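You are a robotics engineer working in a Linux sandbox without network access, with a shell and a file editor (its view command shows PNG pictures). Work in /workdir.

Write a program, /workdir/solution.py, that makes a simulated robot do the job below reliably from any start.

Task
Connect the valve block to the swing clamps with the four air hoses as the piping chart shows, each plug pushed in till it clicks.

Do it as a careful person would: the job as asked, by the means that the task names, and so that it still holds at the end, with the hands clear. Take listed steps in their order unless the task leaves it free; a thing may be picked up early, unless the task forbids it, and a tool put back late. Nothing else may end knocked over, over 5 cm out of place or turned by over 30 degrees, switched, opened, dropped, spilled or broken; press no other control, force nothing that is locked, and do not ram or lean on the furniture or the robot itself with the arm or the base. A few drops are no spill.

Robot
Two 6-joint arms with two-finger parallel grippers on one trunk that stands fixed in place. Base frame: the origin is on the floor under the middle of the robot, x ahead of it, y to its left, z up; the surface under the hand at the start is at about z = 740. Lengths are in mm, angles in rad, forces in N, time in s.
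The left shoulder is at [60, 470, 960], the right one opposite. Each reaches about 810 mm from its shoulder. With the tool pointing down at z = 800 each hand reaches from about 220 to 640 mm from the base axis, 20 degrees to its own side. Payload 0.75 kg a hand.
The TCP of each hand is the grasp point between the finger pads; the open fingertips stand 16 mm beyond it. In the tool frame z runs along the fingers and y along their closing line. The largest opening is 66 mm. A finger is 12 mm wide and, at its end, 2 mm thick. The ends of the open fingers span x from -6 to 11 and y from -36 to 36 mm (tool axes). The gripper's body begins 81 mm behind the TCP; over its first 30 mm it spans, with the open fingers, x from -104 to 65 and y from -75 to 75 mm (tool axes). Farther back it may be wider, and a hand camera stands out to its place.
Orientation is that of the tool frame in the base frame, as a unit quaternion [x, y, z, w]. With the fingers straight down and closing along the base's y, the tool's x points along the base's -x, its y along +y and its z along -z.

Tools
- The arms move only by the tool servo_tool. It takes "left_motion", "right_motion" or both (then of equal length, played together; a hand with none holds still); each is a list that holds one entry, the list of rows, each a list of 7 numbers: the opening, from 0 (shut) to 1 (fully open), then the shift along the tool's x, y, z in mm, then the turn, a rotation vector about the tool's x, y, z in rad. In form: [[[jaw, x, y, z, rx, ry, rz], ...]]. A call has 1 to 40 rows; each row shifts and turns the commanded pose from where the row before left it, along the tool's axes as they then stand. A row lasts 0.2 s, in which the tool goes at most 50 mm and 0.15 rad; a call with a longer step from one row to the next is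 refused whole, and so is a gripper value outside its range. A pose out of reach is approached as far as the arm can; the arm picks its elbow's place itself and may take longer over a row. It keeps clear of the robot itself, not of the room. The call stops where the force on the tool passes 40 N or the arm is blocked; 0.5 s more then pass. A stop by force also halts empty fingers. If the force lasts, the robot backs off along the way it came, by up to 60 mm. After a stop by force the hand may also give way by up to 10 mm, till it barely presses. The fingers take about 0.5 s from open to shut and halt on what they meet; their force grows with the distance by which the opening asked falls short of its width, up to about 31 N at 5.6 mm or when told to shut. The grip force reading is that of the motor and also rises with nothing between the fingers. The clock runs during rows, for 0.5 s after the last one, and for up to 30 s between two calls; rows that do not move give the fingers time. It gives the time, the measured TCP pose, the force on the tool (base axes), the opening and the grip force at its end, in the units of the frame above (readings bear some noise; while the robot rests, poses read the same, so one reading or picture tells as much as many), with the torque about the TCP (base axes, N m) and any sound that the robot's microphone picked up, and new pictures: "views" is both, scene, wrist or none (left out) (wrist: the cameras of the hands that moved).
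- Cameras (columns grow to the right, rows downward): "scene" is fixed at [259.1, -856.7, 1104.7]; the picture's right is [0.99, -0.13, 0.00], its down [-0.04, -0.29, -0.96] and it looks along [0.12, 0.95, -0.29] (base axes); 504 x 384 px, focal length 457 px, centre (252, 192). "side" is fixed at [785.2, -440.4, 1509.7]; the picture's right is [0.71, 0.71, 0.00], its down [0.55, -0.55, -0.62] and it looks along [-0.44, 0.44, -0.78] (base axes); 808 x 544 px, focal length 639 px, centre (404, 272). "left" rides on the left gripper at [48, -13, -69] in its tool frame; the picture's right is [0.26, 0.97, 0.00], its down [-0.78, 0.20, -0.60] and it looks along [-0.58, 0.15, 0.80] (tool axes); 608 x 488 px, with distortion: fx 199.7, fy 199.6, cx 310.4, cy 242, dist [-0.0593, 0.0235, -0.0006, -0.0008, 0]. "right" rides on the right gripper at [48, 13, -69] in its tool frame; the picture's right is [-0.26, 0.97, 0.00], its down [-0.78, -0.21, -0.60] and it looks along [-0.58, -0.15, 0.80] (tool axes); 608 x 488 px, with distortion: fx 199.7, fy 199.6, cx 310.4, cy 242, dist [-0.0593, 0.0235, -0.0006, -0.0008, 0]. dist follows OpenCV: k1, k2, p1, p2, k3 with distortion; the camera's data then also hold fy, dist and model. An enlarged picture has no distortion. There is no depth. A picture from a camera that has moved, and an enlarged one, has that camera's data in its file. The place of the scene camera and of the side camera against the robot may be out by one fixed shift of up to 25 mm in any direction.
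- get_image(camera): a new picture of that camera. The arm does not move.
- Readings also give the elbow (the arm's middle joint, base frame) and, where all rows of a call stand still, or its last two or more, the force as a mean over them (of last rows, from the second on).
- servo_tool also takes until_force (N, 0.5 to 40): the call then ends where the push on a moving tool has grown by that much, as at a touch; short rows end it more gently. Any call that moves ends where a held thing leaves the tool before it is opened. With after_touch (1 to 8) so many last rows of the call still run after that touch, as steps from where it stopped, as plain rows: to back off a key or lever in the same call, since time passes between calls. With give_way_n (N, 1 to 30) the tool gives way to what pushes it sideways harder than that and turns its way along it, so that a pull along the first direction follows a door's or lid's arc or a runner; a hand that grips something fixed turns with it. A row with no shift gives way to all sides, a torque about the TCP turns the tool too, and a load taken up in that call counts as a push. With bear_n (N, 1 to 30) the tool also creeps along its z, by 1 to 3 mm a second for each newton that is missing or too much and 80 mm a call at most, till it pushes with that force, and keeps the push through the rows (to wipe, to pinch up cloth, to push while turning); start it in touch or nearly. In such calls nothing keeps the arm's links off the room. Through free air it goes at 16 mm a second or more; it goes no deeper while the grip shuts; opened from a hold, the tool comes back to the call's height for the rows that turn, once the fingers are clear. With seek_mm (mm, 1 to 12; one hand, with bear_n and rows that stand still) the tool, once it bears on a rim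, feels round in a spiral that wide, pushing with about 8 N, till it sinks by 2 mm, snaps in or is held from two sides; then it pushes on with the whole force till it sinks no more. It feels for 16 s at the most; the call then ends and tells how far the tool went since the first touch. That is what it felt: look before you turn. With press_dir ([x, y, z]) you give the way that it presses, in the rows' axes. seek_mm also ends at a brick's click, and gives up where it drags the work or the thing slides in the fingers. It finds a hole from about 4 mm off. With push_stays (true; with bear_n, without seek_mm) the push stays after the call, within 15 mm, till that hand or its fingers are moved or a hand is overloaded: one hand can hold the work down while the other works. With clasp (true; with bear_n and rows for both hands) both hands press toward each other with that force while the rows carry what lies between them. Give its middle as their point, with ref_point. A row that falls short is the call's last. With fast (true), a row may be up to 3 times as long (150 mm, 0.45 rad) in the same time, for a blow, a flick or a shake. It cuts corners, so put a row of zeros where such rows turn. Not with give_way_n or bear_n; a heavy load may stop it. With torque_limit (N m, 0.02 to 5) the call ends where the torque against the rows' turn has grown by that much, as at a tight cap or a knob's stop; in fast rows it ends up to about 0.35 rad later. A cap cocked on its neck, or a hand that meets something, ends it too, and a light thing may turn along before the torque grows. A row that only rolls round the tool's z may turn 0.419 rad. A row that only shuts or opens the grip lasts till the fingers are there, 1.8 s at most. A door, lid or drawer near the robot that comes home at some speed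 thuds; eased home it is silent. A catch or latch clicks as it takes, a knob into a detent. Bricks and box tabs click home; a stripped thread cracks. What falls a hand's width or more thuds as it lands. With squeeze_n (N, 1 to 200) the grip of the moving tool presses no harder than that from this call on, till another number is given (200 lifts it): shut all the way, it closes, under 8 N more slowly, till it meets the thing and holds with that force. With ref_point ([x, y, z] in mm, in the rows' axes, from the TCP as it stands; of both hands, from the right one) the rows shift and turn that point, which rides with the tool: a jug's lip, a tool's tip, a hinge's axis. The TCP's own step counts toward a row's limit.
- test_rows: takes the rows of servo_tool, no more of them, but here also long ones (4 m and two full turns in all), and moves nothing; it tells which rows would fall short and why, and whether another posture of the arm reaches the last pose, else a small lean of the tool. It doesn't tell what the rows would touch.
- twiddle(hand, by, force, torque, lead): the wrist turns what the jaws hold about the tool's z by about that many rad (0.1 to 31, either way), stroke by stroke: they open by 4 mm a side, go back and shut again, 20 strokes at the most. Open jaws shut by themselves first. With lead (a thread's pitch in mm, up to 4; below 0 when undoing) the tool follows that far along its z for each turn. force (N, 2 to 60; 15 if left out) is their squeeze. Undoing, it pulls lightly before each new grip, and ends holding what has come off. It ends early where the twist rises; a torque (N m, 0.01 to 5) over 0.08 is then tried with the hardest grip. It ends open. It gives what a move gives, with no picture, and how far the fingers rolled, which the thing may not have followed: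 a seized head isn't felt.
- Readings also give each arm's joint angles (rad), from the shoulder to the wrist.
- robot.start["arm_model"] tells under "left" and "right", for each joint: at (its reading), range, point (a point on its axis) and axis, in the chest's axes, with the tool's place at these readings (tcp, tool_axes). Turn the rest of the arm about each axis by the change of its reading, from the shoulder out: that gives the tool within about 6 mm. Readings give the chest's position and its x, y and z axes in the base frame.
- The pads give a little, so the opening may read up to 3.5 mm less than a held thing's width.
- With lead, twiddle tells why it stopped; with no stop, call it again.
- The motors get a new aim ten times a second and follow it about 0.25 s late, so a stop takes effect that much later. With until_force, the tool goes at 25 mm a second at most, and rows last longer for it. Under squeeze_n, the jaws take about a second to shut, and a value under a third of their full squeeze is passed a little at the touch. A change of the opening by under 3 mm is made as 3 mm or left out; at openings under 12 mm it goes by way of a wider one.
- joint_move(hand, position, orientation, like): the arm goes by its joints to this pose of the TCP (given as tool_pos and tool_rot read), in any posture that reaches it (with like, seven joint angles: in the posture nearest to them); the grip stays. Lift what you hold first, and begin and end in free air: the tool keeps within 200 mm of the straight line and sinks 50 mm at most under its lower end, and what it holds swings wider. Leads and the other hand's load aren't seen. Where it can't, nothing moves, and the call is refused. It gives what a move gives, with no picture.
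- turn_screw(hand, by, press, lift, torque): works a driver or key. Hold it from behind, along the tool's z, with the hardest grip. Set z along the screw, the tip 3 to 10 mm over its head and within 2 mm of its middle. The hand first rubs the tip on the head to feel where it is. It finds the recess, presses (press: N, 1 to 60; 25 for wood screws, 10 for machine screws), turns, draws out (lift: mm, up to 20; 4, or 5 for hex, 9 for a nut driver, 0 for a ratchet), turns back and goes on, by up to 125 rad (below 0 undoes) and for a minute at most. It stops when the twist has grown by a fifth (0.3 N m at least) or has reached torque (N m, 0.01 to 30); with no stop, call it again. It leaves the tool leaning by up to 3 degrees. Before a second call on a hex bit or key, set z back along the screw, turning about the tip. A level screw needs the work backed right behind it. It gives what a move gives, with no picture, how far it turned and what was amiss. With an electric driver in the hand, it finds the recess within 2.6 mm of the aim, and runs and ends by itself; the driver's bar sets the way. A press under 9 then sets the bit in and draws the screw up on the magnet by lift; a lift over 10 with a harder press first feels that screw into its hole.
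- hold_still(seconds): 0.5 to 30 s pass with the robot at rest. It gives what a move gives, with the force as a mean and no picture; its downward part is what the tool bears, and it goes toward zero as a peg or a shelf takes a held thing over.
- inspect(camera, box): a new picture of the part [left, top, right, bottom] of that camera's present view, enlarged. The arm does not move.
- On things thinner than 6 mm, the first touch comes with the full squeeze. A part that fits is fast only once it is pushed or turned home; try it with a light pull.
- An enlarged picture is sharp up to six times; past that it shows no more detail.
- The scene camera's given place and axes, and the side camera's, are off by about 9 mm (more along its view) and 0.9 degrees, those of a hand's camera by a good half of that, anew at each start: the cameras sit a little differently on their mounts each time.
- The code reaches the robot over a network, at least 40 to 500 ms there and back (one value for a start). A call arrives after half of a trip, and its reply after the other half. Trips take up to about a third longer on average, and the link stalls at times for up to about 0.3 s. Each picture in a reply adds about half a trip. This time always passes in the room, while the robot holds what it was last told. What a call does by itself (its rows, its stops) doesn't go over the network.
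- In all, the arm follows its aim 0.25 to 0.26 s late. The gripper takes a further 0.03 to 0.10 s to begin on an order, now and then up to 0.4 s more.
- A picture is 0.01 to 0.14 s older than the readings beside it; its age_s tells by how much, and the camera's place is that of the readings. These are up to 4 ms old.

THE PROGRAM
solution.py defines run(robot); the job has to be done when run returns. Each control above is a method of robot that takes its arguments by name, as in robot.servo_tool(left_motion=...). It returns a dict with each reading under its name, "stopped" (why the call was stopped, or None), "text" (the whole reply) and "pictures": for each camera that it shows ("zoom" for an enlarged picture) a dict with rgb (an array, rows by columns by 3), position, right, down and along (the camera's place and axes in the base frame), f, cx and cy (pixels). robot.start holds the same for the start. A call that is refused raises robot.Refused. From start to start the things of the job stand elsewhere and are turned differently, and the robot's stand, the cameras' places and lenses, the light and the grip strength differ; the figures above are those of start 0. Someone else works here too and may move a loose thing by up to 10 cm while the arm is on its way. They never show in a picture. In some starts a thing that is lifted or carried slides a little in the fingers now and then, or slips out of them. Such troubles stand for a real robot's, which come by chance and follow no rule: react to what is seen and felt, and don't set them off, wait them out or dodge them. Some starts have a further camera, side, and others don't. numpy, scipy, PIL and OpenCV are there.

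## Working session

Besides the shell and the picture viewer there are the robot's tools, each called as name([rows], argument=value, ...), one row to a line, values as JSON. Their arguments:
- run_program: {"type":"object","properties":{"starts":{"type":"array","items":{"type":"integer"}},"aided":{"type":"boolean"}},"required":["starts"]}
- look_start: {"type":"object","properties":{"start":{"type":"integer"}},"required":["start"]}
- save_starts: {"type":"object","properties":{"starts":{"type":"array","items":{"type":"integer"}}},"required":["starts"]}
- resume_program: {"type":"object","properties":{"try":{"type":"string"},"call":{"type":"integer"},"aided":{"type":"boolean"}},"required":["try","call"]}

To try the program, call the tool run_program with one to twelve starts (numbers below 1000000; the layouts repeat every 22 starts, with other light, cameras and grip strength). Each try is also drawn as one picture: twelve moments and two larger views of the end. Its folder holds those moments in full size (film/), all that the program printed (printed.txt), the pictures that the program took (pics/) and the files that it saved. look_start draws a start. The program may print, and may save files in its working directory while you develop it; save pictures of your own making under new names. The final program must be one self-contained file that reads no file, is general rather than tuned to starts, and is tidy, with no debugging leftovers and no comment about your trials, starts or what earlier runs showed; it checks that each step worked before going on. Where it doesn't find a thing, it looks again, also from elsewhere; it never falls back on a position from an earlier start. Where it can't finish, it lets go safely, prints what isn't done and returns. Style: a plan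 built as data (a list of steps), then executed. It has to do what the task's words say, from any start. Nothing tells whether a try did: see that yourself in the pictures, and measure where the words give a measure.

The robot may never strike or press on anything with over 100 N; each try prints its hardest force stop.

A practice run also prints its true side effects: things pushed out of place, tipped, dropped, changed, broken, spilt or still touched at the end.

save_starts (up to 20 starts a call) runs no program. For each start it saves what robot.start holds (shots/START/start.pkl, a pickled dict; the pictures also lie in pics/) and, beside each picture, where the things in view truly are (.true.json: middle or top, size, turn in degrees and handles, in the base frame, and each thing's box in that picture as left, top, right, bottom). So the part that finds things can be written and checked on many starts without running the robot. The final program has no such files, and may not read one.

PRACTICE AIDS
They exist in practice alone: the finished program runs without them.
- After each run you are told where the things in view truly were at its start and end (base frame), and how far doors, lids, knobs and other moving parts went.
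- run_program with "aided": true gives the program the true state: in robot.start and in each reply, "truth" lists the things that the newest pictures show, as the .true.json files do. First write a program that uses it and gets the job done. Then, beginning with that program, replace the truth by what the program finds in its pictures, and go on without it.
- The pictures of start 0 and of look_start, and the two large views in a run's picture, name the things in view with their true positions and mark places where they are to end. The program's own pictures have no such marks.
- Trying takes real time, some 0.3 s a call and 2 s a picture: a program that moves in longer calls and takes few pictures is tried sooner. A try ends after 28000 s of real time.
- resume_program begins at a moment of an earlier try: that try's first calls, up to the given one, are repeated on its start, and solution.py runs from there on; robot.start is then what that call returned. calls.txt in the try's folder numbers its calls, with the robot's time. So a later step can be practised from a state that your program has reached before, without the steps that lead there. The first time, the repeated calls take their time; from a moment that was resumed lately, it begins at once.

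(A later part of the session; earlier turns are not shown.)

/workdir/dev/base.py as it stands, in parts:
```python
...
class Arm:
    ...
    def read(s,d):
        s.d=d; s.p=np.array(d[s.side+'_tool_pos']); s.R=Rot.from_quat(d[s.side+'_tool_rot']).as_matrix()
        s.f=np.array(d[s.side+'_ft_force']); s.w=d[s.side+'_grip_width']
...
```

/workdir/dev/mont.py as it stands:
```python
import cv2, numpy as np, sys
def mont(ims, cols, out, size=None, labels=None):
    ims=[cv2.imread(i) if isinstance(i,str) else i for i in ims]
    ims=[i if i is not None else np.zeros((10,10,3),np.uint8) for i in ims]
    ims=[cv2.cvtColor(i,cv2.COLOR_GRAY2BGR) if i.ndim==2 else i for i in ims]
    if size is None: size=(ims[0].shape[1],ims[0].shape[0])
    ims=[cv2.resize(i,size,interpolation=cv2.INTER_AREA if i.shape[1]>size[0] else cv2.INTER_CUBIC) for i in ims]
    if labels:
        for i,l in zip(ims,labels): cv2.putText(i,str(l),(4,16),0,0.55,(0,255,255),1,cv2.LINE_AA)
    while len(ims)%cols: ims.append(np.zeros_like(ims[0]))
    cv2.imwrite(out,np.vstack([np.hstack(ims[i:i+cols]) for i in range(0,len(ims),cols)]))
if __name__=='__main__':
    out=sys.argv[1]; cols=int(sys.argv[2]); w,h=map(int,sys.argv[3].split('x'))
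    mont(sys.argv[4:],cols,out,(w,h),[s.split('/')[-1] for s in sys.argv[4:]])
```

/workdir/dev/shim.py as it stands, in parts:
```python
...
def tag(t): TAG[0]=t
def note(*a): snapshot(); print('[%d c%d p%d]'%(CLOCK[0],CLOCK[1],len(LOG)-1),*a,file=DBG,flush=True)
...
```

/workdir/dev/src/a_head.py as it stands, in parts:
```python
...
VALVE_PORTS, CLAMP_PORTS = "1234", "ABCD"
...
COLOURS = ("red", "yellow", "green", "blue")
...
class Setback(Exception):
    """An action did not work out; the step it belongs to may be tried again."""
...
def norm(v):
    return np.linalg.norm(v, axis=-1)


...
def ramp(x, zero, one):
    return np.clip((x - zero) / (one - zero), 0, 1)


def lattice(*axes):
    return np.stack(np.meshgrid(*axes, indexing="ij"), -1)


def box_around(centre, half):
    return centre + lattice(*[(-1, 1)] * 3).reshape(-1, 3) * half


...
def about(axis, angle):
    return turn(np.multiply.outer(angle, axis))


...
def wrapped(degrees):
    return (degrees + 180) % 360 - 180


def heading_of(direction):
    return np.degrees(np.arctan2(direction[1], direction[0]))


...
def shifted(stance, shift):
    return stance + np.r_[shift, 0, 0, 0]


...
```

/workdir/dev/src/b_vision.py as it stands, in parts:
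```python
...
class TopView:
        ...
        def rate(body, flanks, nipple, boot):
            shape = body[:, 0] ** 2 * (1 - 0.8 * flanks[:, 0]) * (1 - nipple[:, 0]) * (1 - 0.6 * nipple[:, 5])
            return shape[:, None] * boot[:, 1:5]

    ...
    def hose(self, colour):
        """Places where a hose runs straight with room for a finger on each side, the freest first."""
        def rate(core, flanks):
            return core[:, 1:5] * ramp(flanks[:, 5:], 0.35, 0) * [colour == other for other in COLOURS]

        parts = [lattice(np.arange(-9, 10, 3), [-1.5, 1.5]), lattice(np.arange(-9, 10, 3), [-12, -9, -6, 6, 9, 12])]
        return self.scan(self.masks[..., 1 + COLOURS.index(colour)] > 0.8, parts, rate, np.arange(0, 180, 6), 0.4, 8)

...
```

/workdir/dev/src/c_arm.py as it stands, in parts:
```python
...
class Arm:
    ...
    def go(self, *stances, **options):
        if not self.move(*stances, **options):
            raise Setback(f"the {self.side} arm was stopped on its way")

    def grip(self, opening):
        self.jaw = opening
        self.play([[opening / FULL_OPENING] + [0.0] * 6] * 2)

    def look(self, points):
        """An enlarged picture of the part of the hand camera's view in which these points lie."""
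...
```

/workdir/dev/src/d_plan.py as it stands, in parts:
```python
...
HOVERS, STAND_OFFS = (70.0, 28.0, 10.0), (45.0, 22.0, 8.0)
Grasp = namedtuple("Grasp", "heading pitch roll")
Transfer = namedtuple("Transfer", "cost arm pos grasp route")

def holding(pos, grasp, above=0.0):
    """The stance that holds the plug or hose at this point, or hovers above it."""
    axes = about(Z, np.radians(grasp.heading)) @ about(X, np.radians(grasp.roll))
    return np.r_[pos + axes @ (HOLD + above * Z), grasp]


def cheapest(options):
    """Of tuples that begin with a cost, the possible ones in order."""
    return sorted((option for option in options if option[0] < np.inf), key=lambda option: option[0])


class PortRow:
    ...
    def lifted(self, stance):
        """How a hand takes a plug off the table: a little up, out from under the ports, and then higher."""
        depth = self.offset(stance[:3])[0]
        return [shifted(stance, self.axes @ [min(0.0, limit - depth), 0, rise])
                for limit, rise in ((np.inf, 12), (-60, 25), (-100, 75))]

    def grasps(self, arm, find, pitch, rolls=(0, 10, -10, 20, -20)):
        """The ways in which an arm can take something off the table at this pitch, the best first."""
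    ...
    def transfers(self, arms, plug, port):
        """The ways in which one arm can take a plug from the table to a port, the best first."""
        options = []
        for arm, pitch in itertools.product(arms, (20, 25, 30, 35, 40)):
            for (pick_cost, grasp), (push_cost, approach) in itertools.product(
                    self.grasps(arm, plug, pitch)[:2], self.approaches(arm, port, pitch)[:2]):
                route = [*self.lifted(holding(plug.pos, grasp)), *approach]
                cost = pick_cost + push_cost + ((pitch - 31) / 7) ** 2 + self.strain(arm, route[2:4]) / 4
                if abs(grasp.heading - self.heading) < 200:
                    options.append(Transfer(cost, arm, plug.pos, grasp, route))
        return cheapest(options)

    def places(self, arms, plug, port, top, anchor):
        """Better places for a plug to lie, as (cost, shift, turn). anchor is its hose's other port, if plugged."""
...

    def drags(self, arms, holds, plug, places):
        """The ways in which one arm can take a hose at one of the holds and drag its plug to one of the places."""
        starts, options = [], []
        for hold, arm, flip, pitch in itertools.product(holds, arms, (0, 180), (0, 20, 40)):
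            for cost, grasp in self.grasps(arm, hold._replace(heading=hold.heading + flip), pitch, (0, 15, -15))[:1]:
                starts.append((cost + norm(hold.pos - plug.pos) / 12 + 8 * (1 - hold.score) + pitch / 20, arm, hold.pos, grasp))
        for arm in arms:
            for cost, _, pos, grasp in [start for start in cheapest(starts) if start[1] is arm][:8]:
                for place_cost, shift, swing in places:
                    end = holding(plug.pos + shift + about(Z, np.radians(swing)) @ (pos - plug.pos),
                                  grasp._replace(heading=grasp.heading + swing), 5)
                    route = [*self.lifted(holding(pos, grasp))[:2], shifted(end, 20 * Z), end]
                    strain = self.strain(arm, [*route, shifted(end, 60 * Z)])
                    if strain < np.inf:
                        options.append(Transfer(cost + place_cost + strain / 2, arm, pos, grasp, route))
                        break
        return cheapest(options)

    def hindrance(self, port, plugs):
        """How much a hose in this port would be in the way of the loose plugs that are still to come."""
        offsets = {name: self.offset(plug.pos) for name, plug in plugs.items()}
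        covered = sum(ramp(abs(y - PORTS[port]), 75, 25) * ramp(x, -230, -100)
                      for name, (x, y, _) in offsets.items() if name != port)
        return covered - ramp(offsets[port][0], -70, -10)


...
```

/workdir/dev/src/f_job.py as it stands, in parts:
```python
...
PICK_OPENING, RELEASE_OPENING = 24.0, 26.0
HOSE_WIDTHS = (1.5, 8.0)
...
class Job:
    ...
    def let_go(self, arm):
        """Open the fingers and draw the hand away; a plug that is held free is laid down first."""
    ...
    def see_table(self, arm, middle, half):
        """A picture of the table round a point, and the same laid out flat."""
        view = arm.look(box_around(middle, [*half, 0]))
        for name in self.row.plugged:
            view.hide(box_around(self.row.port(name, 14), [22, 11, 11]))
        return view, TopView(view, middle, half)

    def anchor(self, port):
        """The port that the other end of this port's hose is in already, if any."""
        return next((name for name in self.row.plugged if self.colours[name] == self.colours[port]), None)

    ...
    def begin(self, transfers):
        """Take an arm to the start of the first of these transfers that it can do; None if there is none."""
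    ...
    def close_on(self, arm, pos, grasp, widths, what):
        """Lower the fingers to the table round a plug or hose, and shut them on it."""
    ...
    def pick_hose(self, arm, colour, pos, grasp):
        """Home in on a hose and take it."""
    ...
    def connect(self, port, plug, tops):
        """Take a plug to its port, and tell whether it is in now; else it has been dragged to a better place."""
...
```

```bash
cd /workdir/dev/src; cat f_job.py; cat ../shim.py ../build.sh
```

```text
# ---------------------------------------------------------------- the job

# Stances to look from. Those for the ports are given for the left arm, from the middle of its four ports.
SEARCH_VIEWS = [(330, 180, 890, 10, 45, 0), (340, 0, 900, 0, 45, 0), (400, 150, 950, 10, 50, 0), (280, 250, 880, 10, 45, 0)]
PORT_VIEWS = [(-90, 30, 70, 0, 35, 0), (-120, -20, 80, 45, 35, -20), (-130, 70, 80, 30, 25, -20),
              (-200, 80, 170, 10, 55, -10), (-110, 40, 130, 20, 35, 15), (-130, 100, 80, -10, 40, -20)]
TABLE_VIEWS = [(-130, 100, 250, 0, 10, 0), (-90, 180, 185, 10, 20, 0), (-210, 20, 170, 10, 20, 0), (-220, 220, 150, 10, 5, 0)]
CHART_VIEWS = [(-130, 70, 165, 5, 70, 0), (-170, 70, 200, 0, 78, 0), (-110, 0, 220, 10, 75, 0), (-180, 150, 150, 0, 70, 0)]
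PICK_OPENING, RELEASE_OPENING = 24.0, 26.0
HOSE_WIDTHS = (1.5, 8.0)
ORDER = VALVE_PORTS[::-1] + CLAMP_PORTS


class Job:
    def __init__(self, robot):
        self.arms = [Arm(robot, "left"), Arm(robot, "right")]
        self.row, self.colours, self.parked = None, {}, set()
        self.setbacks, self.awkward = dict.fromkeys(PORTS, 0), set()

    # ---- getting about

    def route_to(self, arm, goal):
        """Stances that lead to the goal, straight or by way of a higher place; None if there are none."""
        here = arm.stance
        height = max(here[2], goal[2], 900)
        over = np.r_[(here[:2] + goal[:2]) / 2, height, 70 * arm.sign, 15, 0]
        rest = np.array([340, 250 * arm.sign, 980, 70 * arm.sign, 10, 0])
        up = shifted(here, (height - here[2]) * Z)
        for route in ([goal], [over, goal], [up, over, goal], [up, rest, goal]):
            clear = self.row is None or self.row.clearance(trace([here, *route])) > 0
            if clear and arm.can_follow(route):
                return route
        return None

    def visit(self, arm, stance):
        """Go to a stance, turned aside as far as the wrist needs. Tells whether that could be done."""
        for aside in (0, 15, 30, 45):
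            goal = stance + [0, 0, 0, aside * arm.sign, 0, 0]
            route = arm.joint_room(goal[None]) > 0.03 and self.route_to(arm, goal)
            if route:
                arm.go(*route)
                return True
        return False

    def park(self, arm):
        if arm not in self.parked:
            if not self.visit(arm, np.array([330, 430 * arm.sign, 1000, 60 * arm.sign, 10, 0])):
                raise Setback(f"the {arm.side} arm finds no way back")
            self.parked.add(arm)

    def use(self, arm):
        """Get the other arm out of the way."""
        self.park(self.arms[arm.sign > 0])
        self.parked.discard(arm)

    def tour(self, arm, views):
        """Take the hand to each of the views in turn, yielding at those that it reaches."""
        self.use(arm)
        middle = np.zeros(3) if self.row is None else self.row.point((-60 if arm.sign > 0 else -307) * Y)
        for view in views:
            if self.visit(arm, shifted(np.multiply(view, [1, arm.sign] * 3), middle)):
                yield middle

    def let_go(self, arm):
        """Open the fingers and draw the hand away; a plug that is held free is laid down first."""
        self.parked.discard(arm)
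        if arm.jaw == 0 and arm.opening > 4 and self.row.offset(arm.pos)[0] < -32:
            back = shifted(arm.stance, min(0.0, -110 - self.row.offset(arm.pos)[0]) * X)
            down = np.r_[back[:2], LYING + 6, back[3:]]
            if self.row.strain(arm, [back, down]) < np.inf:
                arm.move(back, down)
        if arm.jaw < PICK_OPENING:
            arm.grip(RELEASE_OPENING)
        arm.move(shifted(arm.stance, 20 * Z - 8 * arm.rot[:, 2]), step=10)
        arm.move(shifted(arm.stance, max(0.0, TABLE + 125 - arm.pos[2]) * Z - 30 * X))

    def recover(self):
        for arm in self.arms:
            if arm not in self.parked and self.row is not None:
                self.let_go(arm)

    # ---- looking round

    def see_ports(self, arm, low, high, step):
        view = arm.look(lattice(*zip(low, high), [TABLE + PORT_HEIGHT]))
        return view, name_bores(find_bores(view, low, high, TABLE + PORT_HEIGHT, step))

    def measure_cameras(self):
        for arm in self.arms:
            self.parked.discard(arm)
            arm.go(np.array([350, 300 * arm.sign, 1000, 80 * arm.sign, 5, 0]))
        for arm in self.arms:
            views = [(340, y, 950, 10, 25, 0) for y in (260, 180, 100, 330)]
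            if not any(arm.calibrate_camera() > 0.7 for _ in self.tour(arm, views)):
                raise Setback(f"the {arm.side} camera does not make out its fingers")

    def find_ports(self):
        """Find the row of ports, and from several views of it the errors of both arms' joints."""
        self.row = None
        for arm, view in itertools.product(self.arms[::-1], SEARCH_VIEWS):
            for _ in self.tour(arm, [view]):
                named = self.see_ports(arm, (arm.pos[0] + 40, arm.pos[1] - 240), (arm.pos[0] + 290, arm.pos[1] + 240), 1.0)[1]
                if named:
                    self.row = PortRow(np.mean([bore - PORTS[name] * Y for name, bore in named.items()], 0))
            if self.row:
                break
        else:
            raise Setback("the ports are not in sight")
        sightings = []
        for arm in self.arms[::-1]:
            for middle in self.tour(arm, PORT_VIEWS):
                tag('ports') #DBG
                view, named = self.see_ports(arm, middle[:2] - [50, 130], middle[:2] + [50, 130], 0.5)
                note(arm.side, 'ports', ''.join(named), arm.stance) #DBG
                if named:
                    sightings.append((arm, arm.reading, list(named), unit(list(named.values()) - view.pos) @ arm.rot))
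            if sum(sighting[0] is arm for sighting in sightings) < 2:
                raise Setback(f"the {arm.side} camera sees too little of the ports")
        self.row = adjust(self.arms, sightings, self.row.origin)
        note('row', self.row.origin, self.row.heading, [np.degrees(a.zero_error) for a in self.arms]) #DBG

    def study_chart(self):
        for arm in self.arms[::-1]:
            for _ in self.tour(arm, CHART_VIEWS):
                tag('chart') #DBG
                view = arm.look(self.row.point(lattice([200], [-520, 140], [0, 260])))
                rows = read_chart(view, self.row.origin[0] + 70)
                note('chart', rows) #DBG
                if rows:
                    self.colours = {port: colour for valve, colour, clamp in rows for port in (valve, clamp)}
                    return
        raise Setback("the chart can't be read")

    def see_table(self, arm, middle, half):
        """A picture of the table round a point, and the same laid out flat."""
        view = arm.look(box_around(middle, [*half, 0]))
        for name in self.row.plugged:
            view.hide(box_around(self.row.port(name, 14), [22, 11, 11]))
        return view, TopView(view, middle, half)

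    def anchor(self, port):
        """The port that the other end of this port's hose is in already, if any."""
        return next((name for name in self.row.plugged if self.colours[name] == self.colours[port]), None)

    def survey(self, ports):
        """Look for the loose plugs that belong in these ports. Gives them, and the pictures taken."""
        side = 1 if ports[0] in VALVE_PORTS else -1
        plugs, tops = {}, []
        for arm in self.arms[::side]:
            if arm.jaw < FULL_OPENING:
                arm.grip(FULL_OPENING)
            for _ in self.tour(arm, TABLE_VIEWS):
                tag('over') #DBG
                tops.append(self.see_table(arm, np.array([self.row.origin[0] - 110, arm.pos[1], LYING]), (190, 230))[1])
                for plug, port in itertools.product(tops[-1].plugs(), ports):
                    far_end = not self.anchor(port) and side * (self.row.offset(plug.pos)[1] + 200) < 0
                    plug = plug._replace(score=plug.score * (0.5 if far_end else 1))
                    if plug.colour == self.colours[port] and plug.score > (plugs[port].score if port in plugs else 0.2):
                        plugs[port] = plug
                note('over', [(k, p.pos[:2], round(p.heading), round(p.score, 2)) for k, p in plugs.items()]) #DBG
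                if all(port in plugs and plugs[port].score > 0.6 for port in ports):
                    return plugs, tops
            if any(plug.score > 0.6 for plug in plugs.values()):
                break
        return plugs, tops

    # ---- handling plugs and hoses

    def begin(self, transfers):
        """Take an arm to the start of the first of these transfers that it can do; None if there is none."""
        for transfer in transfers[:12]:
            arm = transfer.arm
            self.use(arm)
            way = self.route_to(arm, holding(transfer.pos, transfer.grasp, HOVERS[0]))
            if way and arm.can_follow([*way, holding(transfer.pos, transfer.grasp), *transfer.route]):
                note('transfer' if len(transfer.route) > 4 else 'stage', arm.side, '%.1f' % transfer.cost, transfer.grasp, transfer.pos, transfer.route[-1]) #DBG
                if arm.jaw != PICK_OPENING:
                    arm.grip(PICK_OPENING)
                arm.go(*way)
                return transfer
        return None

    def close_on(self, arm, pos, grasp, widths, what):
        """Lower the fingers to the table round a plug or hose, and shut them on it."""
        goal = holding(pos, grasp)
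        arm.move(holding(pos, grasp, 4), step=4)
        arm.move(goal, step=4, force=-3 * Z, learn=0)
        note('down', arm.stance - goal); tag('down'); arm.look(box_around(pos, 25)) #DBG
        if arm.pos[2] - goal[2] > 2.5 + 0.2 * abs(grasp.roll) and what == "plug":
            arm.grip(PICK_OPENING + 12)
            arm.move(goal, step=4, force=-5 * Z, learn=0)
            note('spread', arm.stance - goal) #DBG
        arm.grip(0.0)
        note('width', arm.opening, arm.stance - goal) #DBG
        if not widths[0] < arm.opening < widths[1]:
            arm.grip(PICK_OPENING)
            raise Setback(f"the fingers did not close on the {what} alone")

    def pick_plug(self, arm, plug, grasp):
        """Home in on a plug and take it."""
        for above in HOVERS:
            arm.go(holding(plug.pos, grasp, above), step=max(above / 2, 8))
            tag('pick%d' % above) #DBG
            view, top = self.see_table(arm, plug.pos, [30 + above / 4] * 2)
            near = [other for other in top.plugs(1) if other.colour == plug.colour and norm(other.pos - plug.pos) < 10 + above / 4
                    and abs(wrapped(other.heading - plug.heading)) < 25]
            plug = near[0] if near and above == HOVERS[0] else plug
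            axes = about(Z, np.radians(plug.heading))
            fit = fit_outline(view, plug_outline, plug.pos + axes[:, 0] * HEX_LENGTH / 2, axes, [4, 4, 5, 0.15, 0.1, 0.15],
                              [16, 12, 8, 6, 4, 3, 3])
            note('pick', above, plug.pos, round(plug.heading), 'near', [round(p.score, 2) for p in near], 'fit', fit.pos - fit.rot[:, 0] * 12, round(heading_of(fit.rot[:, 0])), 'share %.2f' % fit.share, 'err', arm.stance - holding(plug.pos, grasp, above)); drawn(view, plug_outline, fit) #DBG
            if fit.share > (0.3 if near else 0.5):
                plug = plug._replace(pos=fit.pos - fit.rot[:, 0] * HEX_LENGTH / 2, heading=heading_of(fit.rot[:, 0]))
            elif not near:
                raise Setback(f"the {plug.colour} plug is no longer where it was")
            grasp = grasp._replace(heading=grasp.heading + wrapped(plug.heading - grasp.heading))
        self.close_on(arm, plug.pos, grasp, HELD_WIDTHS, "plug")

    def pick_hose(self, arm, colour, pos, grasp):
        """Home in on a hose and take it."""
        for above in HOVERS[:2]:
            arm.go(holding(pos, grasp, above), step=above / 2)
            tag('hose%d' % above) #DBG
            near = [hold for hold in self.see_table(arm, pos, (35, 35))[1].hose(colour)
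                    if abs(wrapped(2 * (hold.heading - grasp.heading))) < 60 and norm(hold.pos - pos) < 18]
            note('hose', above, pos, [(h.pos[:2], round(h.score, 2)) for h in near]) #DBG
            if not near:
                raise Setback(f"the {colour} hose is no longer where it was")
            hold = max(near, key=lambda hold: hold.score - norm(hold.pos - pos) / 40)
            pos, grasp = hold.pos, grasp._replace(heading=grasp.heading + wrapped(2 * (hold.heading - grasp.heading)) / 2)
        self.close_on(arm, pos - 3 * Z, grasp, HOSE_WIDTHS, "hose")

    def drag_out(self, port, plug, tops):
        """Drag a plug that can't be taken, or can't be seen, to a better place by its hose."""
        colour, side = self.colours[port], 1 if port in VALVE_PORTS else -1
        holds = [hold._replace(pos=hold.pos - 4 * Z) for top in tops for hold in top.hose(colour)]
        if holds and plug is None:
            plug = max(holds, key=lambda hold: side * hold.pos[1])._replace(heading=90.0 * side)
        holds = sorted((hold for hold in holds if 26 < norm(hold.pos - plug.pos) < 150),
                       key=lambda hold: norm(hold.pos - plug.pos))[:12]
        note('holds', [(h.pos[:2], round(h.score, 2)) for h in holds]) #DBG
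        transfer = holds and self.begin(self.row.drags(self.arms, holds, plug, self.row.places(
            self.arms, plug, port, tops[0], self.anchor(port))))
        if not transfer:
            raise Setback(f"the {colour} hose can't be reached")
        arm = transfer.arm
        self.pick_hose(arm, colour, transfer.pos, transfer.grasp)
        arm.go(*transfer.route, step=15)
        tag('dragged'); arm.look(box_around(arm.pos, 80)); note('dragged', arm.opening) #DBG
        arm.grip(PICK_OPENING)
        self.let_go(arm)

    def connect(self, port, plug, tops):
        """Take a plug to its port, and tell whether it is in now; else it has been dragged to a better place."""
        direct = plug and port not in self.awkward and self.row.transfers(self.arms, plug, port)
        transfer = direct and self.begin([option for option in direct if option.cost < 9 + 5 * self.setbacks[port]])
        if not transfer:
            self.awkward.discard(port)
            self.drag_out(port, plug, tops)
            return False
        arm = transfer.arm
        try:
            self.pick_plug(arm, plug, transfer.grasp)
            arm.go(*self.row.lifted(arm.stance), step=15)
        except Setback:
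            if self.setbacks[port] % 2:
                self.awkward.add(port)
            raise
        arm.go(*transfer.route[3:-1], step=30)
        insertion = Insertion(arm, self.row, port, transfer.route[-1])
        insertion.enter()
        insertion.push_home()
        self.row.plugged.add(port)
        self.let_go(arm)
        note('DONE', port) #DBG
        return True

    def connect_one(self, ports):
        """Connect the one of these ports that it is best to do next."""
        waiting = [port for port in ORDER if port in ports and port not in self.row.plugged]
        if not waiting:
            return
        plugs, tops = self.survey(waiting)
        clear = {port: plug for port, plug in plugs.items() if plug.score > 0.45}
        port = min(waiting, key=lambda name: (self.row.hindrance(name, clear) if name in clear else 2)
                   + 0.1 * waiting.index(name) + self.setbacks[name] // 3 * 3)
        note('=====', port, self.colours[port]) #DBG
        try:
            for _ in range(3):
                if self.connect(port, plugs.get(port), tops):
                    return
                plugs, tops = self.survey([port])
            raise Setback(f"the {self.colours[port]} plug stays out of reach")
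        except Setback:
            self.setbacks[port] += 1
            raise

    def stand_clear(self):
        for arm in self.arms:
            self.park(arm)


Step = namedtuple("Step", "aim action tries vital")


def carry_out(step, job):
    """Try a step until it works, letting go after each setback. Tells whether it worked."""
    for _ in range(step.tries):
        try:
            step.action()
            return True
        except Setback as setback:
            print(f"{step.aim}: {setback}")
            note('SETBACK', step.aim, setback) #DBG
            job.recover()
    return False


def run(robot):
    job = Job(robot)
    connections = ([Step("connect a valve port", partial(job.connect_one, VALVE_PORTS), 3, False)] * 4
                   + [Step("connect a clamp port", partial(job.connect_one, CLAMP_PORTS), 3, False)] * 4)
    plan = [Step("measure the cameras", job.measure_cameras, 2, True),
            Step("find the ports", job.find_ports, 2, True),
            Step("read the chart", job.study_chart, 2, True),
            *connections]
    for step in plan:
        if not carry_out(step, job) and step.vital:
            break
    carry_out(Step("stand clear", job.stand_clear, 2, False), job)
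    missing = [port for port in PORTS if job.row is None or port not in job.row.plugged]
    print("Not connected: port " + ", ".join(missing) if missing else "All four hoses are connected.")


# ======== development shim
import pickle, time, traceback
np.set_printoptions(precision=1, suppress=True, linewidth=220, legacy='1.25')
LOG=[]; TAG=['']; DBG=open('dbg.txt','w'); CLOCK=[0,0]
def tag(t): TAG[0]=t
def note(*a): snapshot(); print('[%d c%d p%d]'%(CLOCK[0],CLOCK[1],len(LOG)-1),*a,file=DBG,flush=True)
def drawn(view,outline,fit):
    e=outline((view.pos-fit.pos)@fit.rot); LOG[view.n].setdefault('marks',[]).append(view.project(e[:,:3]@fit.rot.T+fit.pos))
_look=Arm.look
def _look2(self,points):
    v=_look(self,points)
    pic=dict(self.robot.last['pictures']['zoom']); pic['rgb']=cv2.imencode('.jpg',pic['rgb'],[1,97,cv2.IMWRITE_JPEG_SAMPLING_FACTOR,cv2.IMWRITE_JPEG_SAMPLING_FACTOR_444])[1]
    v.n=len(LOG)
    LOG.append(dict(tag=TAG[0],side=self.side,pic=pic,pos=v.pos,rot=v.rot,white=self.white,reading=self.reading,zero=self.zero_error.copy(),mount=self.mount,opening=self.opening,hand=(self.pos,self.rot),call=CLOCK[1]))
    return v
Arm.look=_look2
class Spy:
    def __init__(s,r): s.r=r; s.start=r.start; s.Refused=r.Refused
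    def __getattr__(s,n):
        def f(**k):
            s.last=d=getattr(s.r,n)(**k); CLOCK[0]=d.get('t',CLOCK[0]) or CLOCK[0]; CLOCK[1]+=1
            if d.get('stopped') or d.get('heard'): note('   !!',d.get('stopped'),d.get('heard'))
            if n=='test_rows' and 'every row is in reach' not in d: note('   test:',d['text'][:230].replace('\n',' '))
            return d
        return f
JOB=[]; STATES={}; RESUME=None
import copy
def snapshot():
    if JOB:
        j=JOB[0]
        STATES[CLOCK[1]]=copy.deepcopy(dict(arms=[{k:v for k,v in vars(a).items() if k not in('robot','lens')} for a in j.arms],row=j.row and vars(j.row),parked=[a in j.parked for a in j.arms],
            rest={k:v for k,v in vars(j).items() if k not in('arms','row','parked')}))
_init=Job.__init__
def _init2(self,robot):
    JOB.append(self)
    if not RESUME: return _init(self,robot)
    st=pickle.load(open('/workdir/runs/%s/states.pkl'%RESUME[0],'rb')); robot.start=st['start']; _init(self,robot); s=st[RESUME[1]]; CLOCK[1]=RESUME[1]
    for a,d in zip(self.arms,s['arms']): vars(a).update(d)
    self.row=PortRow(np.zeros(3)); vars(self.row).update(s['row']); self.parked={a for a,p in zip(self.arms,s['parked']) if p}; vars(self).update(s['rest'])
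    self.measure_cameras=self.find_ports=self.study_chart=lambda:None
Job.__init__=_init2
EXPERIMENT=None; T0=time.time()
_run=run
def run(robot):
    spy=Spy(robot)
    try: EXPERIMENT(Job(spy)) if EXPERIMENT else _run(spy)
    except Exception: note(traceback.format_exc()); raise
    finally:
        note('cpu',time.process_time(),'wall',time.time()-T0)
        pickle.dump(LOG,open('log.pkl','wb')); STATES['start']=dict(spy.start); pickle.dump(STATES,open('states.pkl','wb'))
#!/bin/bash
cd /workdir
join() { for f in dev/src/[a-z]_*.py; do cat $f; echo; echo; done | python3 -c "import sys,re; print(re.sub(r'\n{4,}','\n\n\n',sys.stdin.read()).rstrip())"; }
if [ "$1" = final ]; then join | grep -v '#DBG' > solution.py; else { join; cat dev/shim.py $1; } > solution.py; fi
python3 -m py_compile solution.py && wc -l solution.py
```

```bash
cd /workdir; cat dev/t13.py dev/lib.py dev/sum.py dev/show.py; ls runs; ls dev
```

```text
exec(open('/workdir/dev/lib.py').read())
class R: pass
def restore(run,call):
    S=pickle.load(open('runs/%s/states.pkl'%run,'rb')); r=R(); r.start=S.pop('start'); j=Job(r); s=S[max(c for c in S if c<=call)]
    for a,d in zip(j.arms,s['arms']): vars(a).update(d)
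    j.row=PortRow(np.zeros(3)); vars(j.row).update(s['row']); vars(j).update(s['rest']); return j
if __name__=='__main__':
  ims=[]
  for run,pic,port in (('025_start1',73,'C'),('025_start2',14,'4'),('025_start3',17,'4'),('025_start4',76,'C'),('025_start5',87,'D'),('025_start1',38,'2')):
    e=load(run)[pic]; j=restore(run,e['call']); v=view(e); t=time.time()
    top=TopView(v,np.array([j.row.origin[0]-110,e['hand'][0][1],LYING]),(190,230)); c=j.colours[port]
    plug=[p for p in top.plugs() if p.colour==c][0]; t1=time.time()
    holds=sorted((h._replace(pos=h.pos-4*Z) for h in top.hose(c) if 26<norm(h.pos-plug.pos)<150),key=lambda h:norm(h.pos-plug.pos))[:12]; t2=time.time()
    places=j.row.places(j.arms,plug,port,top,j.anchor(port)); t3=time.time()
    D=j.row.drags(j.arms,holds,plug,places); t4=time.time()
    print(run,plug,len(holds),np.diff([t,t1,t2,t3,t4])); print('  places',[(round(a,1),b[:2],c) for a,b,c in places[:3]]); print('  drags',[(round(d.cost,1),d.arm.side,d.pos,tuple(d.grasp),d.route[-1]) for d in D[:2]])
    im=np.clip(sample(v.image,v.project(top.points))[...,::-1]*170,0,255).astype(np.uint8).copy(); px=lambda p:tuple((p-top.points[0,0])[1::-1].astype(int).tolist())
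    for h in holds: cv2.circle(im,px(h.pos),2,(255,0,255),-1)
    if D: cv2.arrowedLine(im,px(D[0].pos),px(D[0].route[-1][:3]),(0,0,0),1)
    ims.append(im[::-1,::-1].copy())
  mont(ims,3,'v/a.png')
import sys,glob,pickle,json,time; sys.path.insert(0,'/workdir/dev')
for _f in sorted(glob.glob('/workdir/dev/src/[a-z]_*.py')): exec(compile(open(_f).read(),_f,'exec'))
from mont import mont
np.set_printoptions(precision=2,suppress=True,linewidth=170)
def load(run): return pickle.load(open(glob.glob('/workdir/runs/%s/log.pkl'%run)[0],'rb'))
def view(e):
    pic=dict(e['pic']); pic['rgb']=cv2.imdecode(pic['rgb'],1); v=View(pic,e['pos'],e['rot'],e['white'])
    for side in (-1, 1):
        c=finger_corners(e['opening']-0.6,side,40)+0.3*unit([1,0,1]); v.hide(np.vstack([c,c[0]-20*X])@e['hand'][1].T+e['hand'][0])
    return v
def show(v,g=150): return np.ascontiguousarray(np.clip(v.image[...,::-1]*g,0,255).astype(np.uint8))

def drawn(*a): pass
def note(*a): print(*a)
def tag(t): pass
import sys,re,glob
for d in sorted(glob.glob('/workdir/runs/%s*'%sys.argv[1]),key=lambda s:int(s.split('start')[-1])):
    out=[]; cur=None
    print('##',d.split('/')[-1])
    for l in open(d+'/dbg.txt'):
        m=re.match(r'\[(\d+) c(\d+) p(-?\d+)\] (.*)',l)
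        if not m: print(l.rstrip()[:200]); continue
        t=m[4].strip()
        if t.startswith('====='): cur=dict(s='%s c%s p%s'%(t[6:],m[2],m[3]),n=0,push='')
        elif cur is None:
            if 'SETB' in t: print(t)
        elif t.startswith('transfer') or t.startswith('stage'): 
            g=re.search(r'(\w+) (\w+) (\S+) Grasp\(heading=(.*?), pitch=(.*?), roll=(.*?)\)',t); cur['s']+=' %s%s %s h%.0f p%s r%s'%('*' if g[1]=='stage' else '',g[2][0],g[3],float(g[4]),g[5],g[6])
        elif t.startswith('width'): cur['s']+=' w'+t[6:]
        elif t.startswith('in 5'): cur['s']+=' in'+t[5:].replace(' ',',').replace(',,',',').replace('[,','[').replace(',]',']')
        elif t.startswith('push'): cur['push']=' F'+re.search(r'\((.*?)\)',t)[1].replace(' ','')
        elif t.startswith('!!') and 'None snap' not in t: cur['s']+=' !'+('blocked' if 'blocked' in t else t[3:60])
        elif t.startswith('DONE') or t.startswith('SETBACK'):
            ok=t.startswith('DONE')
            if len(sys.argv)<3 or not ok or '!' in cur['s'] or cur['s'].count(' in')>1 or cur['push'].count(',0')<2: print('  ',cur['s']+cur['push'],'ok' if ok else '-> c%s p%s '%(m[2],m[3])+t[8:].split(' ',3)[-1])
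            cur=dict(s='',n=0,push='')
# show.py run idx... : montage of logged pictures with marks
exec(open('/workdir/dev/lib.py').read())
args=sys.argv[1:]; cols=3; size=(430,345); marks=True
if args[0].startswith('-c'): cols=int(args.pop(0)[2:]); size=(1290//cols,1035//cols)
if args[0]=='-n': args.pop(0); marks=False
ims=[];labs=[]
for a in args:
    if '_' in a: L=load(a); name=a.split('start')[-1]; continue
    r=[int(x) for x in a.split('-')]
    for i in range(r[0],r[-1]+1):
        e=L[i]; im=show(view(e),170)
        for m in e.get('marks',[]) if marks else []:
            for p in m: cv2.circle(im,tuple(np.clip(p*8,-1e5,1e5).astype(int).tolist()),8,(255,0,255),-1,cv2.LINE_AA,3)
        ims.append(im); labs.append('%s:%d %s %s'%(name,i,e['tag'],e['side'][0]))
mont(ims,cols,'/workdir/v/a.png',size,labs)
002_start1
004_start0
005_start0
006_start0
007_start0
008_start0
009_start0
010_start0
010_start1
010_start2
011_start0
012_start0
013_start0
014_start0
015_start0
016_start0
017_start0
017_start3
018_start0
018_start1
018_start10
018_start2
018_start3
018_start4
018_start5
018_start6
018_start7
018_start8
018_start9
019_start11
019_start12
019_start13
019_start14
019_start15
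019_start16
019_start17
019_start18
019_start19
019_start20
019_start21
020_start14
020_start3
021_start0
021_start1
021_start10
021_start12
021_start14
021_start2
021_start4
021_start5
021_start6
021_start7
021_start8
021_start9
022_start0
023_start0
024_start0
025_start0
025_start1
025_start2
025_start3
025_start4
025_start5
base.py
build.sh
cam.py
common.py
data.py
e1.py
e10.py
e11.py
e12.py
e13.py
e2.py
e3.py
e4.py
e5.py
e6.py
e7.py
e8.py
e9.py
fine.py
grasps.py
hand.py
kin.py
kin2.py
last.sh
layouts.py
lib.py
m1.py
m10.py
m11.py
m12.py
m2.py
m3.py
m4.py
m5.py
m6.py
m7.py
m8.py
m9.py
mont.py
mounts.pkl
obs.pkl
offs.pkl
plot.py
push.py
shim.py
show.py
src
sum.py
t1.py
t10.py
t11.py
t12.py
t13.py
t2.py
t3.py
t4.py
t5.py
t6.py
t7.py
t8.py
t9.py
vis.py
x1.py
```

View /workdir/v/a.png

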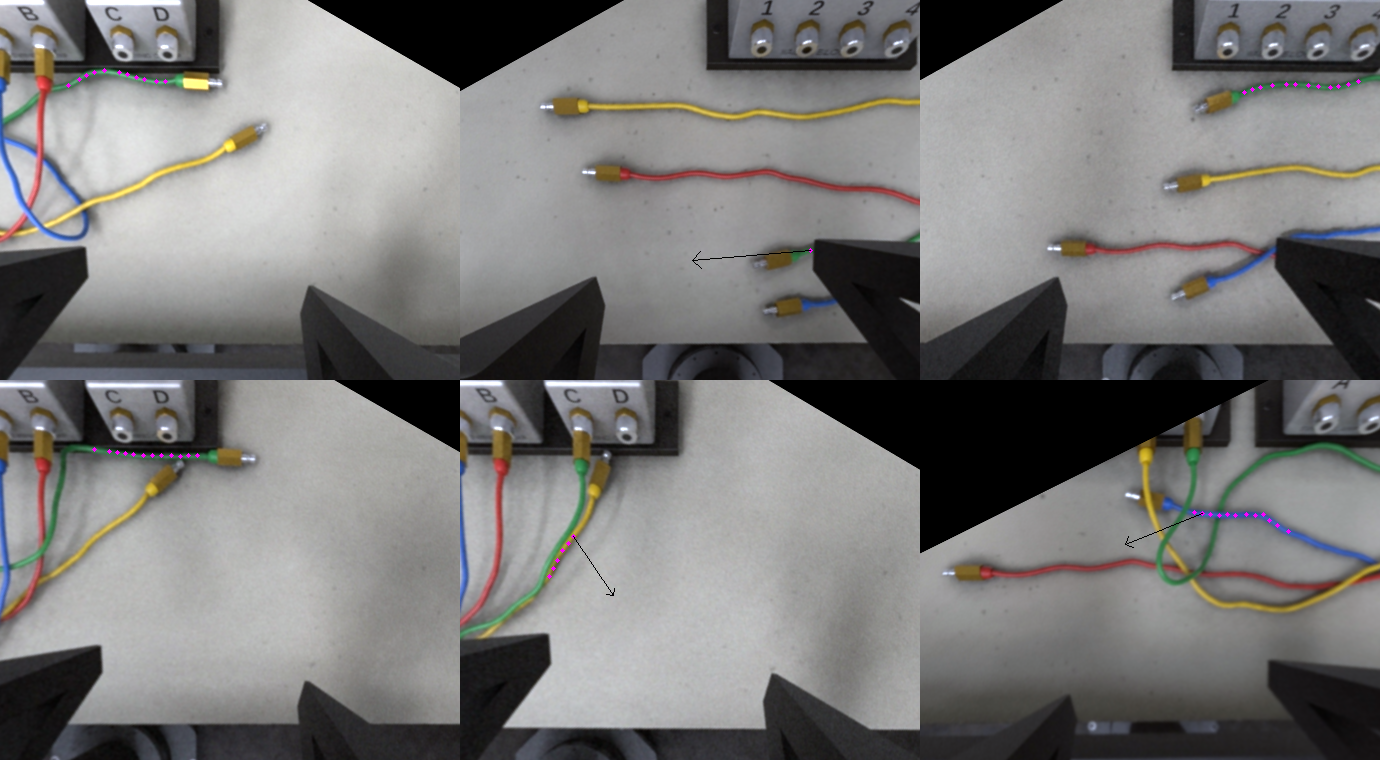

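View /workdir/start0/pics/000_side.png

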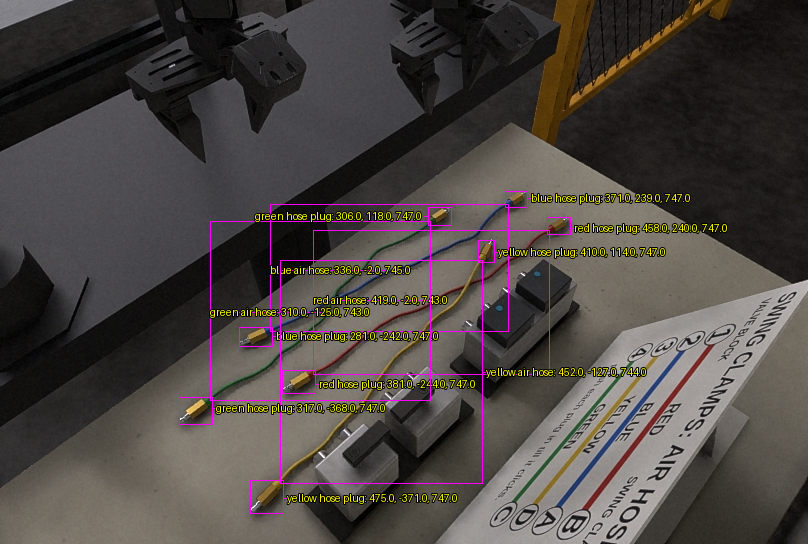

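```bash
cd /workdir && python3 - <<'E'
import re
def sub(f,a,b):
    s=open(f).read(); assert s.count(a)==1,(f,a,s.count(a)); open(f,'w').write(s.replace(a,b))
B,D,F='dev/src/b_vision.py','dev/src/d_plan.py','dev/src/f_job.py'
sub(B,'''        def rate(core, flanks):
            return core[:, 1:5] * ramp(flanks[:, 5:], 0.35, 0) * [colour == other for other in COLOURS]

        parts = [lattice(np.arange(-9, 10, 3), [-1.5, 1.5]), lattice(np.arange(-9, 10, 3), [-12, -9, -6, 6, 9, 12])]
''','''        def rate(core, flanks, zone):
            free = ramp(flanks[:, 5:], 0.35, 0) * ramp(zone[:, 5:] - zone[:, 1:5], 0.15, 0.03)
            return core[:, 1:5] * free * [colour == other for other in COLOURS]

        parts = [lattice(np.arange(-9, 10, 3), across) for across in ([-1.5, 1.5], [-12, -9, -6, 6, 9, 12], np.arange(-12, 13, 3))]
''')
sub(D,'"cost arm pos grasp route"','"cost arm hold grasp route"')
sub(D,'Transfer(cost, arm, plug.pos, grasp, route)','Transfer(cost, arm, plug, grasp, route)')
s=open(D).read()
a=s.index('    def drags('); b=s.index('    def hindrance(')
s=s[:a]+'''    def drags(self, arms, holds, plug, places):
        """The ways in which one arm can bring a plug to one of the places, held itself or by its hose."""
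        options = []
        for arm in arms:
            starts = []
            for hold, flip, pitch in itertools.product(holds, (0, 180), (0, 20, 40)):
                for slant in (0,) if hold is plug else (0, -35, 35):
                    turned = hold._replace(heading=hold.heading + flip + slant)
                    effort = norm(hold.pos - plug.pos) / 12 + 8 * (1 - hold.score) + abs(pitch - 15) / 20 + abs(slant) / 15
                    starts += [(cost + effort, hold, grasp) for cost, grasp in self.grasps(arm, turned, pitch, (0, 14, -14))]
            for cost, hold, grasp in cheapest(starts)[:8]:
                for place_cost, shift, swing in places:
                    end = holding(plug.pos + shift + about(Z, np.radians(swing)) @ (hold.pos - plug.pos),
                                  grasp._replace(heading=grasp.heading + swing), 3)
                    route = [*self.lifted(holding(hold.pos, grasp))[:2], shifted(end, 20 * Z), end]
                    strain = self.strain(arm, [*route, shifted(end, 60 * Z)])
                    if strain < np.inf:
                        options.append(Transfer(cost + place_cost + strain / 2, arm, hold, grasp, route))
                        break
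        return cheapest(options)

'''+s[b:]
open(D,'w').write(s)
sub(F,'''holding(transfer.pos, transfer.grasp, HOVERS[0]))''','''holding(transfer.hold.pos, transfer.grasp, HOVERS[0]))''')
sub(F,'''holding(transfer.pos, transfer.grasp), *transfer''','''holding(transfer.hold.pos, transfer.grasp), *transfer''')
sub(F,'''transfer.grasp, transfer.pos, transfer.route[-1]) #DBG''','''transfer.grasp, transfer.hold, transfer.route[-1]) #DBG''')
sub(F,'''            grasp = grasp._replace(heading=grasp.heading + wrapped(plug.heading - grasp.heading))
''','''            grasp = grasp._replace(heading=grasp.heading + crossing(plug.heading, grasp.heading))
''')
s=open(F).read()
a=s.index('    def pick_hose('); b=s.index('    def connect(')
s=s[:a]+'''    def pick_hose(self, arm, hold, grasp):
        """Home in on a hose and take it."""
        for above in HOVERS[:2]:
            arm.go(holding(hold.pos, grasp, above), step=above / 2)
            tag('hose%d' % above) #DBG
            near = [other for other in self.see_table(arm, hold.pos, (35, 35))[1].hose(hold.colour)
                    if abs(crossing(other.heading, grasp.heading)) < 55 and norm(other.pos - hold.pos) < 18]
            note('hose', above, hold.pos, [(h.pos[:2], round(h.score, 2)) for h in near]) #DBG
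            if not near:
                raise Setback(f"the {hold.colour} hose is no longer where it was")
            hold = max(near, key=lambda other: other.score - norm(other.pos - hold.pos) / 40)
        self.close_on(arm, hold.pos, grasp, HOSE_WIDTHS, "hose")

    def drag_out(self, port, plug, tops):
        """Bring a plug that is out of reach, or out of sight, to a better place."""
        colour, side = self.colours[port], 1 if port in VALVE_PORTS else -1
        holds = [hold._replace(pos=hold.pos - 4 * Z) for top in tops for hold in top.hose(colour)]
        itself = [plug] if plug and port not in self.awkward else []
        if holds and plug is None:
            plug = max(holds, key=lambda hold: side * hold.pos[1])._replace(heading=90.0 * side)
        holds = itself + sorted((hold for hold in holds if 26 < norm(hold.pos - plug.pos) < 150),
                                key=lambda hold: norm(hold.pos - plug.pos))[:12]
        self.awkward.discard(port)
        note('holds', [(h.pos[:2], round(h.score, 2)) for h in holds]) #DBG
        transfer = holds and self.begin(self.row.drags(self.arms, holds, plug, self.row.places(
            self.arms, plug, port, tops[0], self.anchor(port))))
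        if not transfer:
            raise Setback(f"the {colour} hose can't be reached")
        arm = transfer.arm
        (self.pick_plug if transfer.hold is plug else self.pick_hose)(arm, transfer.hold, transfer.grasp)
        arm.go(*transfer.route, step=15)
        tag('dragged'); arm.look(box_around(arm.pos, 80)); note('dragged', arm.opening) #DBG
        arm.grip(PICK_OPENING)
        self.let_go(arm)

'''+s[b:]
s=s.replace('''            self.awkward.discard(port)
            self.drag_out(''','''            self.drag_out(''')
open(F,'w').write(s)
sub('dev/src/a_head.py','''def heading_of(''','''def crossing(a, b):
    """The angle between two lines with these headings."""
    return wrapped(2 * (a - b)) / 2


def heading_of(''')
sub('dev/t13.py',"holds=sorted(","holds=[plug]+sorted(")
sub('dev/t13.py',"d.arm.side,d.pos,","d.arm.side,d.hold is plug,d.hold.pos,")
sub('dev/t13.py',"px(D[0].pos)","px(D[0].hold.pos)")
E
python3 dev/t13.py
```

```text
025_start1 Find(pos=array([ 439.83, -269.74,  747.  ]), heading=np.int64(-92), colour='green', score=np.float32(0.7180814)) 12 [0.16 0.09 0.29 0.69]
  places [(np.float64(1.8), array([-109.08,  -39.73]), 0), (np.float64(2.1), array([-109.18,  -79.73]), 0), (np.float64(2.1), array([-68.79,  80.17]), 35)]
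  drags []
025_start2 Find(pos=array([314.05,  10.03, 747.  ]), heading=np.int64(104), colour='green', score=np.float32(0.8713959)) 2 [0.19 0.02 0.39 0.14]
  places [(np.float64(7.1), array([ -9.97, 120.  ]), 0), (np.float64(7.3), array([ -9.97, 120.  ]), -35), (np.float64(7.4), array([-9.98, 80.  ]), -35)]
  drags [(np.float64(8.8), 'left', True, array([314.05,  10.03, 747.  ]), (np.int64(104), 0, 0), array([304.81, 127.12, 745.5 , 104.  ,   0.  ,   0.  ])), (np.float64(9.7), 'right', True, array([314.05,  10.03, 747.  ]), (np.int64(-256), 40, 0), array([ 304.81,  127.12,  745.5 , -256.  ,   40.  ,    0.  ]))]
025_start3 Find(pos=array([475.21,  29.85, 747.  ]), heading=np.int64(108), colour='green', score=np.float32(0.91979825)) 13 [0.13 0.08 0.4  0.59]
  places [(np.float64(6.4), array([-168.86,  -78.19]), 70), (np.float64(7.6), array([-169.29, -118.19]), 70), (np.float64(7.8), array([-169.72, -158.18]), 70)]
  drags [(np.float64(13.4), 'left', True, array([475.21,  29.85, 747.  ]), (np.int64(288), 40, 0), array([389.8 , 193.66, 745.5 , 253.  ,  40.  ,   0.  ])), (np.float64(22.5), 'left', False, array([484.21,   4.85, 743.  ]), (np.int64(-37), 40, 14), array([395.75, 167.88, 741.54, -37.  ,  40.  ,  14.  ]))]
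025_start4 Find(pos=array([ 495.55, -354.58,  747.  ]), heading=np.int64(-96), colour='green', score=np.float32(0.9755177)) 13 [0.12 0.13 0.23 0.76]
  places [(np.float64(1.9), array([-73.89,   0.32]), 35), (np.float64(1.9), array([-113.89,    0.49]), 0), (np.float64(2.0), array([-73.71,  40.32]), 35)]
  drags [(np.float64(5.3), 'right', True, array([ 495.55, -354.58,  747.  ]), (np.int64(-276), 40, 0), array([ 423.12, -356.88,  745.5 , -241.  ,   40.  ,    0.  ])), (np.float64(9.1), 'right', True, array([ 495.55, -354.58,  747.  ]), (np.int64(-276), 20, -14), array([ 423.44, -356.71,  745.54, -241.  ,   20.  ,  -14.  ]))]
025_start5 Find(pos=array([ 533.96, -264.11,  747.  ]), heading=np.int64(-20), colour='yellow', score=np.float32(0.95209956)) 1 [0.12 0.09 0.28 0.02]
  places [(np.float64(1.3), array([-61.23, -39.17]), 0), (np.float64(1.7), array([-100.69,    1.36]), 0), (np.float64(1.7), array([-61.77, -79.17]), 0)]
  drags []
025_start1 Find(pos=array([401.83,  50.57, 747.  ]), heading=np.int64(76), colour='blue', score=np.float32(0.634106)) 10 [0.17 0.16 0.45 0.56]
  places [(np.float64(1.4), array([-30.11,  40.07]), -35), (np.float64(1.8), array([-30.01,  80.07]), 0), (np.float64(1.9), array([-30.01,  80.07]), -35)]
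  drags [(np.float64(9.3), 'right', False, array([387.83,  -0.43, 743.  ]), (np.int64(-276), 20, 0), array([ 357.51,   76.66,  741.5 , -276.  ,   20.  ,    0.  ])), (np.float64(11.3), 'right', False, array([387.83,  -0.43, 743.  ]), (np.int64(-276), 40, 0), array([ 357.51,   76.66,  741.5 , -276.  ,   40.  ,    0.  ]))]
```

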